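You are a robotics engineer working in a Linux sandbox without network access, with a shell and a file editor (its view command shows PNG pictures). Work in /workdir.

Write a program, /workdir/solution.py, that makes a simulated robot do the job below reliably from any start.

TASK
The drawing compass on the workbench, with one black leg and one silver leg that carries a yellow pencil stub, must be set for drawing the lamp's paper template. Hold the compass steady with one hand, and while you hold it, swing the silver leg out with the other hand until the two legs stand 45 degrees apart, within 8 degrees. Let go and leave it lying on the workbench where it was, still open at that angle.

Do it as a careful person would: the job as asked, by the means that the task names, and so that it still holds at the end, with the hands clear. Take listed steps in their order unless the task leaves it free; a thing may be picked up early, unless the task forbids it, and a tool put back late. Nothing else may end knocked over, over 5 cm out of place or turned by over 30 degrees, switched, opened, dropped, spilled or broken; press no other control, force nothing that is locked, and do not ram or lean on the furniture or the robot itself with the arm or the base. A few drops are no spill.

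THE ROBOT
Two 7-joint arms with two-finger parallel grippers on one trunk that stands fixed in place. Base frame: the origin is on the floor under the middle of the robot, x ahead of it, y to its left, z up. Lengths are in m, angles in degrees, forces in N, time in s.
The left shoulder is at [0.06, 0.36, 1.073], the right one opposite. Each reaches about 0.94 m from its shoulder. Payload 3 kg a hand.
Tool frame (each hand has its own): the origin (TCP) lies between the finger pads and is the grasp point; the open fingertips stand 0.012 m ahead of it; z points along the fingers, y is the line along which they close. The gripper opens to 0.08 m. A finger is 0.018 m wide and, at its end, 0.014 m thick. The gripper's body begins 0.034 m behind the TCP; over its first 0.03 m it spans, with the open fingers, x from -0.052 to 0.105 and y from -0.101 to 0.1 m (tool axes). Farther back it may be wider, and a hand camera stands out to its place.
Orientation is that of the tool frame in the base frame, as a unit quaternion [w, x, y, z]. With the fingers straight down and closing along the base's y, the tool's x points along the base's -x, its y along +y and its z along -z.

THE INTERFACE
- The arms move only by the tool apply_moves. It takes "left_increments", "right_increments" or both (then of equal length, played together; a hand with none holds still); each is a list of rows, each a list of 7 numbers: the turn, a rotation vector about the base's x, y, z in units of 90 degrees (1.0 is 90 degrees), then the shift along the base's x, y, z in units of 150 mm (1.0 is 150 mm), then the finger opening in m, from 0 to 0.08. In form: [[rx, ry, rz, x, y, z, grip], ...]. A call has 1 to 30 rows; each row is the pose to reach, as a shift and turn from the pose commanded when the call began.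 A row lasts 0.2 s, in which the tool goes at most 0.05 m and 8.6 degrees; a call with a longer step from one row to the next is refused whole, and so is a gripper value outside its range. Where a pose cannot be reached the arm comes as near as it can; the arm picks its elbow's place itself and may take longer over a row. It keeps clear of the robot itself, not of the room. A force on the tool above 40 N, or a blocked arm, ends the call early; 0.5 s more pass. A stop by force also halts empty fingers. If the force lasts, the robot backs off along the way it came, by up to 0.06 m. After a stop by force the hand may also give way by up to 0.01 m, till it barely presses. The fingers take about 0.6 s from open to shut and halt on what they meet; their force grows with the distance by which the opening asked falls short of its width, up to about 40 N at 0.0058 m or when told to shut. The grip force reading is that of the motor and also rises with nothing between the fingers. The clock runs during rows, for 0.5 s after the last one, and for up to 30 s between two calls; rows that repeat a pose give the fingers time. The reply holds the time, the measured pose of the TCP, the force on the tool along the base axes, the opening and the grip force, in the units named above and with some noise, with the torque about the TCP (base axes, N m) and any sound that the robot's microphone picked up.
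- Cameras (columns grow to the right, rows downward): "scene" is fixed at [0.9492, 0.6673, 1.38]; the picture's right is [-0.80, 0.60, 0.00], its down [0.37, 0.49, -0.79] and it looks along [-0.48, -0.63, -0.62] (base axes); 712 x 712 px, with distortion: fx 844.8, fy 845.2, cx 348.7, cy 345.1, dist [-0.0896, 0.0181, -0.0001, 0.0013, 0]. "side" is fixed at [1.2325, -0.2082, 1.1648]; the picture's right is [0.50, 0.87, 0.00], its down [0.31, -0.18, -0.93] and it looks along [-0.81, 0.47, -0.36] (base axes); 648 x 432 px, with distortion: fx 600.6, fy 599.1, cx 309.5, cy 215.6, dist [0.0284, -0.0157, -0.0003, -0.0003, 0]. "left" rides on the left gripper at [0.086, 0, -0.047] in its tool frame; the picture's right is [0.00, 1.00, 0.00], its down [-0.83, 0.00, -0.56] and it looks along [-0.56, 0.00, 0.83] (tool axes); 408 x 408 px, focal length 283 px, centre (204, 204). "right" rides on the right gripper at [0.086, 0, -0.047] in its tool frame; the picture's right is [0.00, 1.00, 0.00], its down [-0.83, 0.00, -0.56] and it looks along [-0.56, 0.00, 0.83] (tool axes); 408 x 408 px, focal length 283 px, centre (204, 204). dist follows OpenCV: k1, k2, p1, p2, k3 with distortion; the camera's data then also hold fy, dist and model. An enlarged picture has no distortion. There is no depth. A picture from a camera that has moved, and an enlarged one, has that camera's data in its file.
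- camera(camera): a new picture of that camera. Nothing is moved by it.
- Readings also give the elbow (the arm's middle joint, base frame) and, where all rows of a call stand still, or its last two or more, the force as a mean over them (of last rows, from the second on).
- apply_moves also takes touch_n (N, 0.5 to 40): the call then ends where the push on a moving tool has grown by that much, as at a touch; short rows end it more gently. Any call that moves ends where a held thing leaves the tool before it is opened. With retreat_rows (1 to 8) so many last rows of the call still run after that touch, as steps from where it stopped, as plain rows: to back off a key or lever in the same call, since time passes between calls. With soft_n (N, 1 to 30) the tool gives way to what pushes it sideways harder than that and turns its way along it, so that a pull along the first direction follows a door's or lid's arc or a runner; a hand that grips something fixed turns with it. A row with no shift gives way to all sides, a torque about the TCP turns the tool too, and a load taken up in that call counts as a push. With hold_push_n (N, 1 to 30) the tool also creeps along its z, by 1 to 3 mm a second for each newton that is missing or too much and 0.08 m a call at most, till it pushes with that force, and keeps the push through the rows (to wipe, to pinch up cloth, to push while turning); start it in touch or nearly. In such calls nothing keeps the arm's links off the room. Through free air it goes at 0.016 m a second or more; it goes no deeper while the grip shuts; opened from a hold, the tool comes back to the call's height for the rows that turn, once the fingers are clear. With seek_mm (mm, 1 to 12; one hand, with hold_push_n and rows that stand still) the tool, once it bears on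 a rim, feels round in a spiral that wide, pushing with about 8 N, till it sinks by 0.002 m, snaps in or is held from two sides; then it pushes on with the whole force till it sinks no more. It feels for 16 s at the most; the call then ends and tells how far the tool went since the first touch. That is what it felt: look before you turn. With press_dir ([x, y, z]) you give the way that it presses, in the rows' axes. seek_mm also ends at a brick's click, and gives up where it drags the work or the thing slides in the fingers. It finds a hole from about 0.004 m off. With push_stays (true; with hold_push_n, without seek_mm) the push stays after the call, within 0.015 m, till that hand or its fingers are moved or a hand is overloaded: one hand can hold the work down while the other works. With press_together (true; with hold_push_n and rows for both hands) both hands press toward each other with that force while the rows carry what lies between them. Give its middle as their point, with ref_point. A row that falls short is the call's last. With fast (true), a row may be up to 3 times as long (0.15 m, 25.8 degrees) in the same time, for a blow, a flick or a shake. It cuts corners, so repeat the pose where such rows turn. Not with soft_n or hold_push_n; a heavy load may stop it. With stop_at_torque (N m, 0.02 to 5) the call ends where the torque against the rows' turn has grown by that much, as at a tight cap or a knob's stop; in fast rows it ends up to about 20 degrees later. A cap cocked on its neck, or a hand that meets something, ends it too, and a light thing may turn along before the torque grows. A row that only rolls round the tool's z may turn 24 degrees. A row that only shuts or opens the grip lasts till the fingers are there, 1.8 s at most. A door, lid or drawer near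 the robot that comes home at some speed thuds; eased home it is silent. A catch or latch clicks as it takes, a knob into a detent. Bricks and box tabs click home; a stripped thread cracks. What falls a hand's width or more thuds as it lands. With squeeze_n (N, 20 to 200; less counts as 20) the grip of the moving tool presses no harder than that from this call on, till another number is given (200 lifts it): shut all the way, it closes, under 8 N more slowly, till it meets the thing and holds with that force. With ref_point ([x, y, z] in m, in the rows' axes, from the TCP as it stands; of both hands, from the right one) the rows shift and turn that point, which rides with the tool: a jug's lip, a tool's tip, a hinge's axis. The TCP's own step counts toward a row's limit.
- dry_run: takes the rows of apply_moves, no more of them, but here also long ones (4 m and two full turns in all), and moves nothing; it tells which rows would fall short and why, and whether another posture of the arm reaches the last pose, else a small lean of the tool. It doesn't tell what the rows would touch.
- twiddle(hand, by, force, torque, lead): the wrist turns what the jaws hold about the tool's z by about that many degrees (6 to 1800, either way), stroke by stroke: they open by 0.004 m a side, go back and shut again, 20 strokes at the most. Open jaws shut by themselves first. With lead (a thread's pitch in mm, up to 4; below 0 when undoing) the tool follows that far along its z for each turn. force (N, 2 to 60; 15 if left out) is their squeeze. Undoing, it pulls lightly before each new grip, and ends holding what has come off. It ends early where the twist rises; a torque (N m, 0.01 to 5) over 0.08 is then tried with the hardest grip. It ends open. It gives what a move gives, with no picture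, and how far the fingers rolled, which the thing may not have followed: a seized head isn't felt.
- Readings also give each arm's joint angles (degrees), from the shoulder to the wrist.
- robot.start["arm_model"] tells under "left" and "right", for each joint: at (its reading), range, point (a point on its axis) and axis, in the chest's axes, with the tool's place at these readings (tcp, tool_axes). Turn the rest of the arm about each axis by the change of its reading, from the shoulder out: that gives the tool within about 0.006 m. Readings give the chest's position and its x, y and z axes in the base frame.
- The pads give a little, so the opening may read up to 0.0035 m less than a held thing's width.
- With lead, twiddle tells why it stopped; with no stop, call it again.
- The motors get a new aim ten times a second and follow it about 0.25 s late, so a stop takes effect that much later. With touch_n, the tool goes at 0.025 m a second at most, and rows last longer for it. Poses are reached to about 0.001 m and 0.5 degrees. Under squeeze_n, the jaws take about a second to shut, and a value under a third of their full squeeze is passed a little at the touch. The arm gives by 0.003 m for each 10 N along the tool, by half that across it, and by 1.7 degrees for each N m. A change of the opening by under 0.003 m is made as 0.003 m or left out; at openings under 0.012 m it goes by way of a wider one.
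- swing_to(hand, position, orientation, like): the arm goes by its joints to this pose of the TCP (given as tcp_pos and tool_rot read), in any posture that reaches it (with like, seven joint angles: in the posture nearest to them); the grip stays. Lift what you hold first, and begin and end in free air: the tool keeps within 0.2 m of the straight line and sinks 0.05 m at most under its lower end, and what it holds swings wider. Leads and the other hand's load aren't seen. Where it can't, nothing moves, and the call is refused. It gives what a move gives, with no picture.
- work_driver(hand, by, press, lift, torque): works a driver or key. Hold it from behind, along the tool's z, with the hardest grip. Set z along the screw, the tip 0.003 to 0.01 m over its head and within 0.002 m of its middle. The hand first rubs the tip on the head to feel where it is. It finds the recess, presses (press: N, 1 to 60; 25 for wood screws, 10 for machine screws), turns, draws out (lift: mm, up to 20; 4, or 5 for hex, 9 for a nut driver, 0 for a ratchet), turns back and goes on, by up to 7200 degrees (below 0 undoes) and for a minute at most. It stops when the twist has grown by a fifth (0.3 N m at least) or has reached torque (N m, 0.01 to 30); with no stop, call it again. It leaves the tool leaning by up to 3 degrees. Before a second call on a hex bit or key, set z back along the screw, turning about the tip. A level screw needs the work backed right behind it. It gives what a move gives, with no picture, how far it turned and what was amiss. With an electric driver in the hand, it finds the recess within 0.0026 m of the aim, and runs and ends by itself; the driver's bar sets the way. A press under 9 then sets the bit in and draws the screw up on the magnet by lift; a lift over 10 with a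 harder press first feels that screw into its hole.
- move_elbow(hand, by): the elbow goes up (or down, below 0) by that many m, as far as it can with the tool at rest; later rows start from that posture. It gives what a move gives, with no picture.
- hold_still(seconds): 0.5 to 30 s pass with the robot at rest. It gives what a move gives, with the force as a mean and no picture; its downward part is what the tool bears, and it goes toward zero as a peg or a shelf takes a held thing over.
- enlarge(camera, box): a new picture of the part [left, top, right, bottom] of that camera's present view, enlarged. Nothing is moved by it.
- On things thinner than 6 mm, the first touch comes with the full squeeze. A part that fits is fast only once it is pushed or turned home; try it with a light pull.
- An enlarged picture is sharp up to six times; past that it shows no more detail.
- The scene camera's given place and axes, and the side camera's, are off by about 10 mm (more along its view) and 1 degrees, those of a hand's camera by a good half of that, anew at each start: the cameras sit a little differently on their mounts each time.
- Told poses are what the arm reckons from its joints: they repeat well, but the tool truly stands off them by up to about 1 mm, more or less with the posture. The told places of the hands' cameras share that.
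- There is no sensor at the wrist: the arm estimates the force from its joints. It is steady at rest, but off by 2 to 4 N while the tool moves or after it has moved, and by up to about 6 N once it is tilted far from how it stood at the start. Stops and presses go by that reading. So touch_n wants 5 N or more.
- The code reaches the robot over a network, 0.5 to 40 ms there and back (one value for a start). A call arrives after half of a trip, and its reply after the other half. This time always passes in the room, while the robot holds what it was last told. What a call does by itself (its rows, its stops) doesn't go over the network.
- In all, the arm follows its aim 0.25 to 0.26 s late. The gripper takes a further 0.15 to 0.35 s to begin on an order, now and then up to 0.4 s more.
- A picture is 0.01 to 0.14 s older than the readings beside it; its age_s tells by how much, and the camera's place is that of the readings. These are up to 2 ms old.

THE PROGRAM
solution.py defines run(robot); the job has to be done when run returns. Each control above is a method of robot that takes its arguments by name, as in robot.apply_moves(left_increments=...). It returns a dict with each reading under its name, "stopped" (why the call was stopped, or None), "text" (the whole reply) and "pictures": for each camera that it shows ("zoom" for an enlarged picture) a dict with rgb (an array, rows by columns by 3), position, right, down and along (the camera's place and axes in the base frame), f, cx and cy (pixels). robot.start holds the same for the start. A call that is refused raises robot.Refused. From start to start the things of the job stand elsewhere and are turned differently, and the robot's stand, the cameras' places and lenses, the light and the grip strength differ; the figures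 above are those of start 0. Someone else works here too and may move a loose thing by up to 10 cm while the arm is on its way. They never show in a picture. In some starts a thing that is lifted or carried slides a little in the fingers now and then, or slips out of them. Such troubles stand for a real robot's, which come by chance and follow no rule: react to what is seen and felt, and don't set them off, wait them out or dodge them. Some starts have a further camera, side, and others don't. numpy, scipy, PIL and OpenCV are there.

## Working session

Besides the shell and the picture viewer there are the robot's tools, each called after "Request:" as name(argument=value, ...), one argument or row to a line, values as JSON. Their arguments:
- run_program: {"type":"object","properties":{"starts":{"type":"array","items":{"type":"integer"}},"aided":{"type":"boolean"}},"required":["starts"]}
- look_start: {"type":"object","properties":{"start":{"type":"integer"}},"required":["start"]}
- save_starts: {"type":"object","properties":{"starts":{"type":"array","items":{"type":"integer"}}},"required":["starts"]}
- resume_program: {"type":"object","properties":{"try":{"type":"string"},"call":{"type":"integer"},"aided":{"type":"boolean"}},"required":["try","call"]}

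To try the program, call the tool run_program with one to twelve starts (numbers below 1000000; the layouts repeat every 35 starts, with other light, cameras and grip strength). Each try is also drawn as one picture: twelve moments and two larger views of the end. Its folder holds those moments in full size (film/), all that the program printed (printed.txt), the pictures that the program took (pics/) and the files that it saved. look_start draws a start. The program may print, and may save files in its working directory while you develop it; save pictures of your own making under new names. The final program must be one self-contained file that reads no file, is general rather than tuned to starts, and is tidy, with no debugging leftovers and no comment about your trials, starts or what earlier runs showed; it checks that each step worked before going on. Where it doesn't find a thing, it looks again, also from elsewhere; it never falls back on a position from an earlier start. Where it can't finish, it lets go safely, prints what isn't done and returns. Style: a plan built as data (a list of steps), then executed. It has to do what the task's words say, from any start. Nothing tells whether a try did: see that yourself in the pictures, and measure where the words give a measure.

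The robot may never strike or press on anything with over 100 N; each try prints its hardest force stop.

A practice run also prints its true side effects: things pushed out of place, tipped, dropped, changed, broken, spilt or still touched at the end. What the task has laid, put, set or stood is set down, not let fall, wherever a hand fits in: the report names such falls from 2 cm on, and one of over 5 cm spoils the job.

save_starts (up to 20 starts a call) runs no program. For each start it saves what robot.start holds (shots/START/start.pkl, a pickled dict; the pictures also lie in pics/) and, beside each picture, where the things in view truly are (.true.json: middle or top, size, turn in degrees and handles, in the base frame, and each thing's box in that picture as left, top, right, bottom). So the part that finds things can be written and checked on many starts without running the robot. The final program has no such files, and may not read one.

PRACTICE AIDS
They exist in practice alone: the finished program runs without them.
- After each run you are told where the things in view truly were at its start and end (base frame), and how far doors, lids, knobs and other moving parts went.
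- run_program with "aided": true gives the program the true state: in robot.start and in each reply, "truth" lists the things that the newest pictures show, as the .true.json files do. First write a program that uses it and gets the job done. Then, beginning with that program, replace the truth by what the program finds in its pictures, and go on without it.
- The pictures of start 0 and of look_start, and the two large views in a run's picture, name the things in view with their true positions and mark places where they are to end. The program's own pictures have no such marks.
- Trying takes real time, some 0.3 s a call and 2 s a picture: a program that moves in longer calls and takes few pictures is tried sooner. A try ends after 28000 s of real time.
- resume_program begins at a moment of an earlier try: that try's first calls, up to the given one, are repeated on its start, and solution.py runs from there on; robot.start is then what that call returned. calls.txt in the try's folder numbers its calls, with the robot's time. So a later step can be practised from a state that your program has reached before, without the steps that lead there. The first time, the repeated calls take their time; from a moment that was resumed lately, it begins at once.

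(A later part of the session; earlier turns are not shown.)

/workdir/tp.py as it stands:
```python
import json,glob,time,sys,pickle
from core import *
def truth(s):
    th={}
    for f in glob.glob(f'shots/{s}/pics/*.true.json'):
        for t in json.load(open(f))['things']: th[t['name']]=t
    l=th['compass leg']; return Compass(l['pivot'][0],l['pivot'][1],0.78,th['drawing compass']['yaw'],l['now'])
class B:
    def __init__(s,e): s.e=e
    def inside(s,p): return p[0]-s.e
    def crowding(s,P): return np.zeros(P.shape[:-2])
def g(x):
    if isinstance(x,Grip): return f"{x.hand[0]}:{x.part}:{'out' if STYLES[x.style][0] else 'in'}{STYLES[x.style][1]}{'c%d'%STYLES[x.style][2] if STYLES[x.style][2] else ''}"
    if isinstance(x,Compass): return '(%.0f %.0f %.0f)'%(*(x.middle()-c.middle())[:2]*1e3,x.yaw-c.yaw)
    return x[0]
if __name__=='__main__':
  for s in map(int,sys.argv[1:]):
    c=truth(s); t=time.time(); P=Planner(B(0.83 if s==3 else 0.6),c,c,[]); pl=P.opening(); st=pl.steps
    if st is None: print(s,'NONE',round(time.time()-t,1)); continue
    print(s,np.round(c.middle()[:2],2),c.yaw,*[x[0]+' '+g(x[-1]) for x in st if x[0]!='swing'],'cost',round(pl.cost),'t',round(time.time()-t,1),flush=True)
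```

```bash
cd /workdir && for d in runs/011* runs/012*; do echo $d; cat $d/printed.txt | cut -c1-150 | head -70; done
```

```text
runs/011_start5
== base (14, 12) (19, 99) 25 0 0 start -52 12.0
  cmd 11.6 ang 11.6 flex   0 wH 5.4 wM 6.1  FH [0. 0. 0.] MzH 0.00 FM [0. 0. 0.] MzM 0.00 
  cmd 16.6 ang 11.6 flex   4 wH 5.8 wM 6.1  FH [-1. -1. -0.] MzH -0.46 FM [ 1.  2. -1.] MzM 0.22 
  cmd 21.6 ang 12.2 flex   8 wH 7.0 wM 6.1  FH [-3.  1. -1.] MzH -0.55 FM [ 4.  2. -0.] MzM 0.21 
  cmd 26.6 ang 16.6 flex   9 wH 7.4 wM 6.1  FH [-2.  2.  1.] MzH -0.66 FM [ 4.  2. -0.] MzM 0.42 
  cmd 31.6 ang 21.1 flex   9 wH 7.4 wM 6.1  FH [-2.  2.  1.] MzH -0.45 FM [ 5.  1. -0.] MzM 0.35 
  cmd -6.8 ang 14.0 flex -13 wH 8.6 wM 6.1  FH [1. 1. 1.] MzH 0.63 FM [-0. -3. -0.] MzM -0.50 
== full (14, 12) (19, 99) 200 0 3 start -58 13.6
  cmd 13.8 ang 13.8 flex   0 wH 5.4 wM 6.1  FH [0. 0. 0.] MzH 0.00 FM [0. 0. 0.] MzM 0.00 
  cmd 18.8 ang 14.0 flex   4 wH 5.8 wM 6.7  FH [-2. -2. -1.] MzH -0.70 FM [ 2.  1. -0.] MzM 0.75 
  cmd 23.8 ang 18.7 flex   4 wH 6.1 wM 6.7  FH [-3. -2. -0.] MzH -0.66 FM [ 3.  0. -1.] MzM 0.72 
  cmd 28.8 ang 22.8 flex   5 wH 6.4 wM 7.0  FH [-0.  0. -1.] MzH -0.73 FM [ 3. -0. -2.] MzM 0.66 
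  cmd 33.8 ang 27.6 flex   5 wH 6.4 wM 7.0  FH [-3.  0. -1.] MzH -0.75 FM [ 5.  1. -1.] MzM 0.67 
  cmd -3.9 ang 11.3 flex -13 wH 8.6 wM 6.1  FH [ 2.  0. -1.] MzH 0.53 FM [-3. -2. -1.] MzM -0.49 
== lean8 (8, 12) (19, 99) 25 0 0 start -58 11.2
  cmd 11.2 ang 11.2 flex   0 wH 5.4 wM 5.8  FH [0. 0. 0.] MzH 0.00 FM [0. 0. 0.] MzM 0.00 
  cmd 16.2 ang 11.3 flex   3 wH 5.8 wM 6.1  FH [-4. -1.  0.] MzH -0.50 FM [ 2.  3. -1.] MzM 0.14 
  cmd 21.2 ang 11.8 flex   8 wH 7.0 wM 6.1  FH [-4. -1.  1.] MzH -0.52 FM [ 2.  2. -2.] MzM 0.22 
  cmd 26.2 ang 15.8 flex   8 wH 7.0 wM 6.1  FH [-6. -1. -1.] MzH -0.47 FM [ 4.  1. -2.] MzM 0.29 
  cmd 31.2 ang 20.2 flex   9 wH 7.4 wM 6.1  FH [-3.  0. -1.] MzH -0.66 FM [ 3.  1. -1.] MzM 0.32 
  cmd -4.4 ang 11.6 flex -14 wH 9.0 wM 6.1  FH [-0.  1. -3.] MzH 0.69 FM [-2. -3. -1.] MzM -0.60 
== lean19 (19, 12) (14, 99) 25 0 0 start -58 11.6
  cmd 11.6 ang 11.6 flex   0 wH 5.4 wM 5.8  FH [0. 0. 0.] MzH 0.00 FM [0. 0. 0.] MzM 0.00 
  cmd 16.6 ang 11.6 flex   4 wH 5.8 wM 6.1  FH [-1.  0.  2.] MzH -0.59 FM [ 2.  3. -0.] MzM 0.10 
  cmd 21.6 ang 11.7 flex   8 wH 6.7 wM 6.1  FH [-3.  2.  2.] MzH -0.66 FM [3. 2. 0.] MzM 0.43 
  cmd 26.6 ang 12.5 flex  13 wH 7.7 wM 6.1  FH [-5.  3.  3.] MzH -0.74 FM [ 3.  1. -0.] MzM 0.26 
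  cmd 31.6 ang 14.9 flex  15 wH 6.4 wM 6.1  FH [-5.  3.  9.] MzH -0.49 FM [ 5. -0.  0.] MzM 0.35 
  cmd -10.5 ang 14.9 flex -24 wH 0.0 wM 5.8  FH [-1.  0.  3.] MzH -0.14 FM [-1.  1. -1.] MzM -0.18 
== snug (14, 10.3) (19, 99) 25 0 0 start -44 14.9
  cmd 14.9 ang 14.9 flex   0 wH 5.4 wM 6.1  FH [0. 0. 0.] MzH 0.00 FM [0. 0. 0.] MzM 0.00 
  cmd 19.9 ang 15.0 flex   3 wH 5.8 wM 6.1  FH [-2. -1.  0.] MzH -0.63 FM [ 2.  2. -1.] MzM 0.13 
  cmd 24.9 ang 18.7 flex   5 wH 6.1 wM 6.1  FH [-3. -2.  0.] MzH -0.73 FM [ 2.  3. -2.] MzM 0.33 
  cmd 29.9 ang 23.7 flex   5 wH 6.1 wM 6.1  FH [-3.  1.  1.] MzH -0.69 FM [ 3.  2. -1.] MzM 0.29 
  cmd 34.9 ang 28.5 flex   5 wH 6.1 wM 6.1  FH [-4.  1. -0.] MzH -0.68 FM [ 3.  1. -1.] MzM 0.37 
EXC Refused('row 1 steps farther than a row can; nothing moved')
== push (14, 12) (19, 99) 25 5 0 start -37 19.4
  cmd 19.0 ang 19.0 flex   0 wH 5.4 wM 5.8  FH [0. 0. 0.] MzH 0.00 FM [0. 0. 0.] MzM 0.00 
  cmd 24.0 ang 19.1 flex   4 wH 5.8 wM 6.1  FH [-7.  3.  2.] MzH -0.65 FM [ 7.  2. -0.] MzM 0.31 
  cmd 29.0 ang 23.0 flex   5 wH 6.1 wM 6.1  FH [-9.  5.  4.] MzH -0.62 FM [10.  2. -0.] MzM 0.32 
  cmd 34.0 ang 27.8 flex   5 wH 6.1 wM 5.8  FH [-12.   7.   4.] MzH -0.55 FM [12.  3. -1.] MzM 0.28 
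EXC Refused('row 1 steps farther than a row can; nothing moved')
== hub (14, -4, True, -12) (19, 99) 25 0 0 start -32 27.2
  cmd 27.5 ang 27.5 flex   0 wH 20.5 wM 5.8  FH [0. 0. 0.] MzH 0.00 FM [0. 0. 0.] MzM 0.00 
  cmd 17.0 ang 27.4 flex -10 wH 20.8 wM 5.8  FH [-4. -1. -1.] MzH 0.22 FM [ 2. -3.  0.] MzM -0.22 
  cmd 22.0 ang 27.4 flex  -7 wH 20.5 wM 5.8  FH [-5.  1.  2.] MzH -0.21 FM [5. 1. 1.] MzM 0.10 
  cmd 30.0 ang 27.5 flex   2 wH 20.5 wM 5.8  FH [-5. -1.  1.] MzH -0.37 FM [ 4.  0. -1.] MzM -0.04 
  cmd 40.0 ang 27.5 flex  12 wH 20.5 wM 5.8  FH [-4. -0. -0.] MzH -0.45 FM [ 2.  1. -0.] MzM -0.09 
  cmd 48.0 ang 27.5 flex  20 wH 20.5 wM 5.8  FH [-3. -2.  1.] MzH -0.43 FM [ 2.  2. -0.] MzM -0.02 
EXC Refused('row 1 steps farther than a row can; nothing moved')
== hub2 (19, -6, True, -10) (19, 99) 25 0 0 start -24 27.5
  cmd 27.4 ang 27.4 flex   0 wH 20.5 wM 6.1  FH [0. 0. 0.] MzH 0.00 FM [0. 0. 0.] MzM 0.00 
  cmd 17.0 ang 27.4 flex  -2 wH 20.5 wM 5.8  FH [ 1.  0. -0.] MzH 0.30 FM [-0. -1.  1.] MzM -0.13 
  cmd 22.0 ang 27.4 flex  -2 wH 20.5 wM 5.8  FH [ 1. -1. -0.] MzH 0.37 FM [ 0. -1. -0.] MzM -0.16 
  cmd 30.0 ang 27.4 flex  -2 wH 20.5 wM 6.1  FH [ 1. -2.  1.] MzH 0.25 FM [-0.  0. -0.] MzM -0.13 
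  cmd 40.0 ang 27.4 flex  12 wH 20.5 wM 5.8  FH [-4. -5. -1.] MzH -0.16 FM [ 1.  2. -2.] MzM -0.06 
  cmd 48.0 ang 27.5 flex  21 wH 20.5 wM 5.8  FH [-4. -3.  2.] MzH -0.27 FM [ 2.  4. -1.] MzM 0.00 
EXC Refused('row 1 steps farther than a row can; nothing moved')
runs/012_start5
== all (14, 9.5) (19, 99) 200 3 4 start -52 12.0
  cmd 12.0 ang 12.0 flex   0 wH 5.4 wM 6.1 g 31 FH [0. 0. 0.] MzH 0.00 MzM 0.00 
  cmd 20.0 ang 14.9 flex   4 wH 5.8 wM 6.7 g 31 FH [-4.  1. -0.] MzH -0.48 MzM 0.58 
  cmd 24.0 ang 19.0 flex   4 wH 5.8 wM 7.0 g 31 FH [-7.  3. -0.] MzH -0.38 MzM 0.67 
  cmd  6.0 ang 15.9 flex  -8 wH 7.0 wM 6.7 g 31 FH [-3.  2. -1.] MzH 0.62 MzM -0.59 
== all26 (14, 9.5) (19, 99) 26 3 4 start -52 15.7
  cmd 15.8 ang 15.8 flex   0 wH 5.4 wM 6.1 g 30 FH [0. 0. 0.] MzH 0.00 MzM 0.00 
  cmd 23.8 ang 19.4 flex   4 wH 5.8 wM 6.7 g 31 FH [-4.  1. -1.] MzH -0.39 MzM 0.70 
  cmd 27.8 ang 24.1 flex   4 wH 5.8 wM 7.0 g 31 FH [-5.  4.  1.] MzH -0.42 MzM 0.78 
  cmd  6.0 ang 12.4 flex  -5 wH 6.1 wM 6.7 g 31 FH [-3. -1.  2.] MzH 0.72 MzM -0.57 
== all22 (14, 9.5) (19, 99) 22 3 4 start -51 12.3
  cmd 12.4 ang 12.4 flex   0 wH 5.8 wM 5.8 g 19 FH [0. 0. 0.] MzH 0.00 MzM 0.00 
  cmd 20.4 ang 12.5 flex   7 wH 7.0 wM 6.4 g 21 FH [-5.  1. -1.] MzH -0.38 MzM 0.45 
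  cmd 24.4 ang 12.6 flex  10 wH 8.3 wM 6.7 g 19 FH [-6.  2.  0.] MzH -0.48 MzM 0.47 
  cmd 28.4 ang 12.9 flex  13 wH 9.3 wM 7.0 g 20 FH [-10.   5.   1.] MzH -0.44 MzM 0.43 
== l8_22 (8, 9.5) (19, 99) 22 3 4 start -51 13.0
  cmd 12.9 ang 12.9 flex   0 wH 5.8 wM 6.1 g 19 FH [0. 0. 0.] MzH 0.00 MzM 0.00 
  cmd 20.9 ang 12.9 flex   7 wH 7.0 wM 6.7 g 20 FH [-3.  3. -2.] MzH -0.22 MzM 0.78 
  cmd 24.9 ang 13.1 flex  11 wH 8.3 wM 7.4 g 20 FH [-4.  4. -1.] MzH -0.30 MzM 0.62 
  cmd 28.9 ang 13.2 flex  13 wH 9.0 wM 7.7 g 20 FH [-5.  5. -2.] MzH -0.33 MzM 0.67 
== more22 (14, 9.5) (19, 99) 22 8 7 start -50 13.3
  cmd 13.2 ang 13.2 flex   0 wH 5.8 wM 5.8 g 19 FH [0. 0. 0.] MzH 0.00 MzM 0.00 
  cmd 21.2 ang 13.4 flex   7 wH 7.0 wM 7.7 g 21 FH [-7.  6.  2.] MzH -0.41 MzM 0.67 
  cmd 25.2 ang 13.5 flex  10 wH 8.3 wM 8.0 g 19 FH [-11.  10.  -1.] MzH -0.37 MzM 0.81 
  cmd 29.2 ang 15.8 flex  12 wH 8.6 wM 8.0 g 21 FH [-13.  10.   1.] MzH -0.34 MzM 0.68 
  cmd  6.0 ang 11.6 flex  -4 wH 5.8 wM 6.4 g 31 FH [-2.  4.  0.] MzH 0.72 MzM -0.51 
== loose26 (14, 12) (19, 99) 26 3 4 start -50 11.5
  cmd 11.8 ang 11.8 flex   0 wH 5.4 wM 5.8 g 30 FH [0. 0. 0.] MzH 0.00 MzM 0.00 
  cmd 19.8 ang 13.6 flex   4 wH 6.1 wM 6.7 g 31 FH [-3.  2.  1.] MzH -0.62 MzM 0.56 
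  cmd 23.8 ang 17.9 flex   5 wH 6.1 wM 7.0 g 31 FH [-6.  3.  1.] MzH -0.68 MzM 0.50 
  cmd  6.0 ang 15.8 flex  -8 wH 7.0 wM 6.7 g 31 FH [-0.  1.  0.] MzH 0.84 MzM -0.66 
== nopush22 (14, 9.5) (19, 99) 22 0 4 start -50 15.7
  cmd 15.7 ang 15.7 flex   0 wH 5.8 wM 5.8 g 19 FH [0. 0. 0.] MzH 0.00 MzM 0.00 
  cmd 23.7 ang 15.8 flex   7 wH 7.4 wM 7.0 g 21 FH [-0.  4. -0.] MzH -0.47 MzM 0.67 
  cmd 27.7 ang 15.9 flex  10 wH 8.3 wM 7.4 g 19 FH [-1.  2.  1.] MzH -0.48 MzM 0.66 
  cmd 31.7 ang 16.0 flex  14 wH 9.3 wM 7.7 g 20 FH [-3.  2.  0.] MzH -0.57 MzM 0.66 
  cmd  6.0 ang 12.1 flex  -5 wH 6.1 wM 6.4 g 31 FH [1. 0. 0.] MzH 0.55 MzM -0.65 
== l19 (19, 9.5) (14, 99) 26 3 4 start -50 12.0
  cmd 12.2 ang 12.2 flex   0 wH 5.4 wM 5.8 g 31 FH [0. 0. 0.] MzH 0.00 MzM 0.00 
  cmd 20.2 ang 15.5 flex   4 wH 5.8 wM 6.7 g 31 FH [-2.  0.  0.] MzH -0.57 MzM 0.57 
  cmd 24.2 ang 20.1 flex   4 wH 5.8 wM 7.0 g 31 FH [-5.  3. -0.] MzH -0.47 MzM 0.66 
  cmd  6.0 ang 15.7 flex  -8 wH 7.0 wM 7.0 g 30 FH [-4.  0. -1.] MzH 0.52 MzM -0.69 
```

```bash
cd /workdir && ls runs/010_start3 runs/010_start3/film shots/3/pics; cat shots/3/pics/*scene*.true.json | head -80; python tp.py $(seq 0 34) 2>&1 | cut -c1-200
```

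```text
runs/010_start3:
calls.txt
dev.txt
film
film.png
log.pkl
pics
printed.txt
solution.py

runs/010_start3/film:
00_0s.png
01_49s.png
02_74s.png
03_124s.png
04_161s.png
05_246s.png
06_307s.png
07_435s.png
08_537s.png
09_720s.png
10_804s.png
11_898s.png

shots/3/pics:
000_left.json
000_left.png
000_left.true.json
000_right.json
000_right.png
000_right.true.json
000_scene.json
000_scene.png
000_scene.true.json
000_side.json
000_side.png
000_side.true.json
{"time_s": 0.0, "things": [{"name": "drawing compass", "centre": [0.855, -0.02, 0.786], "size": [0.167, 0.022, 0.012], "yaw": -103.0, "tilt": 4, "foot_top_z": [0.778, 0.794], "box": [175, 519, 342, 577]}, {"name": "compass leg", "centre": [0.828, -0.029, 0.784], "handles": [[0.828, -0.029, 0.784]], "moves": "turns", "axis": [0.07, 0.0, -1.0], "pivot": [0.866, 0.03, 0.787], "now": 12.0, "shut_open": [0.0, 75.0], "box": [201, 486, 303, 555]}]}0 [0.77 0.2 ] -155.0 take l:leg:out19 slide (-60 -40 -100) take r:body:out14 leave r slide (0 0 0) leave l cost 355 t 1.0
1 [0.83 0.11] -62.0 take l:body:out14 slide (-20 -20 -30) take r:leg:out19 leave r slide (0 0 0) leave l cost 209 t 0.4
2 [ 0.7 -0. ] -73.0 take l:body:out14 take r:leg:out19 leave r leave l cost 23 t 0.3
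3 [ 0.85 -0.02] -103.0 take r:leg:out19 slide (-20 20 20) take l:body:out19 leave l slide (24 0 0) leave r cost 553 t 8.1
4 [0.86 0.05] -84.0 take r:leg:in36c5 slide (-100 0 30) take l:body:out19 leave r slide (0 -0 8) leave l cost 485 t 0.9
5 [0.68 0.15] -52.0 take l:body:out14 take r:leg:out19 leave r leave l cost 23 t 0.3
6 [0.78 0.17] 157.0 take l:leg:out19 slide (-80 -20 -50) take r:body:out14 leave r slide (0 0 0) leave l cost 305 t 0.6
7 [0.7  0.25] -173.0 take l:body:out14 slide (0 0 90) take r:leg:out19 leave r slide (0 0 0) leave l cost 261 t 0.6
8 [ 0.82 -0.02] 99.0 take l:leg:in36c-5 slide (-120 40 10) take r:body:out19 leave l slide (0 0 -8) leave r cost 445 t 0.7
9 [0.87 0.08] -39.0 take l:body:out14 slide (-60 -20 -40) take r:leg:out19 leave r slide (0 0 0) leave l cost 259 t 0.5
10 [0.7  0.29] 7.0 take l:body:out14 slide (-20 -20 -80) take r:leg:out19 leave r slide (0 0 0) leave l cost 282 t 1.0
11 [0.77 0.11] -171.0 take l:leg:out19 slide (-60 -20 -70) take r:body:out14 leave r slide (0 0 0) leave l cost 314 t 0.6
12 [ 0.72 -0.11] 7.0 take l:body:out14 slide (0 0 -40) take r:leg:out19 leave r slide (0 0 0) leave l cost 195 t 0.4
13 [ 0.77 -0.04] -132.0 take r:leg:out19 slide (0 0 30) take l:body:out14 leave l slide (0 0 0) leave r cost 205 t 0.3
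14 [0.67 0.11] -172.0 take l:leg:out19 slide (0 -0 -60) take r:body:out14 leave r slide (0 0 0) leave l cost 235 t 0.5
15 [ 0.71 -0.11] 142.0 take r:body:out14 take l:leg:out19 leave l leave r cost 23 t 0.3
16 [ 0.87 -0.04] -12.0 take l:body:out14 slide (-40 -0 -60) take r:leg:out19 leave r slide (0 0 0) leave l cost 265 t 0.6
17 [ 0.69 -0.07] -179.0 take l:leg:out19 slide (0 0 -30) take r:body:out14 leave r slide (0 0 0) leave l cost 199 t 0.4
18 [ 0.76 -0.1 ] 52.0 take r:body:out14 slide (-40 20 80) take l:leg:out19 leave l slide (0 0 0) leave r cost 289 t 0.8
19 [0.75 0.14] -49.0 take l:body:out14 slide (0 0 -20) take r:leg:out19 leave r slide (0 0 0) leave l cost 172 t 0.3
20 [ 0.81 -0.13] -166.0 take r:leg:out14 slide (0 0 100) take l:body:out19 leave l slide (0 0 0) leave r cost 291 t 0.5
21 [0.71 0.17] -141.0 take l:body:out19 slide (0 0 50) take r:leg:out19 leave r slide (0 0 0) leave l cost 212 t 0.4
22 [ 0.71 -0.18] -47.0 take l:body:out14 take r:leg:out19 leave r leave l cost 23 t 0.3
23 [ 0.76 -0.08] 100.0 take r:body:out14 slide (-40 20 30) take l:leg:out19 leave l slide (0 0 0) leave r cost 223 t 0.4
24 [0.85 0.01] -55.0 take l:body:out14 slide (-40 0 -20) take r:leg:out19 leave r slide (0 0 0) leave l cost 207 t 0.4
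25 [ 0.82 -0.  ] 145.0 take l:leg:out19 slide (-100 -20 -10) take r:body:out14 leave r slide (0 0 8) leave l cost 310 t 0.4
26 [0.67 0.11] 50.0 take r:body:out14 slide (0 0 40) take l:leg:out19 leave l slide (0 0 0) leave r cost 191 t 0.4
27 [ 0.71 -0.09] -169.0 take l:leg:out19 slide (0 0 -50) take r:body:out14 leave r slide (0 0 0) leave l cost 223 t 0.4
28 [0.76 0.09] 17.0 take l:body:out14 slide (0 0 -80) take r:leg:out19 leave r slide (0 0 0) leave l cost 240 t 0.5
29 [ 0.78 -0.02] -97.0 take l:body:out14 take r:leg:out19 leave r leave l cost 23 t 0.3
30 [0.71 0.18] 77.0 take r:body:out19 take l:leg:out14c-5 leave l leave r cost 100 t 0.3
31 [ 0.79 -0.08] 75.0 take r:body:out14 slide (-60 0 60) take l:leg:out19 leave l slide (0 0 0) leave r cost 288 t 0.7
32 [ 0.78 -0.15] -100.0 take r:leg:out14 slide (0 0 20) take l:body:out19 leave l slide (0 0 0) leave r cost 195 t 0.3
33 [0.79 0.09] -46.0 take l:body:out14 slide (0 0 -30) take r:leg:out19 leave r slide (0 0 0) leave l cost 179 t 0.3
34 [0.73 0.15] -176.0 take l:leg:out19 slide (-20 0 -80) take r:body:out14 leave r slide (0 0 0) leave l cost 279 t 0.5
```

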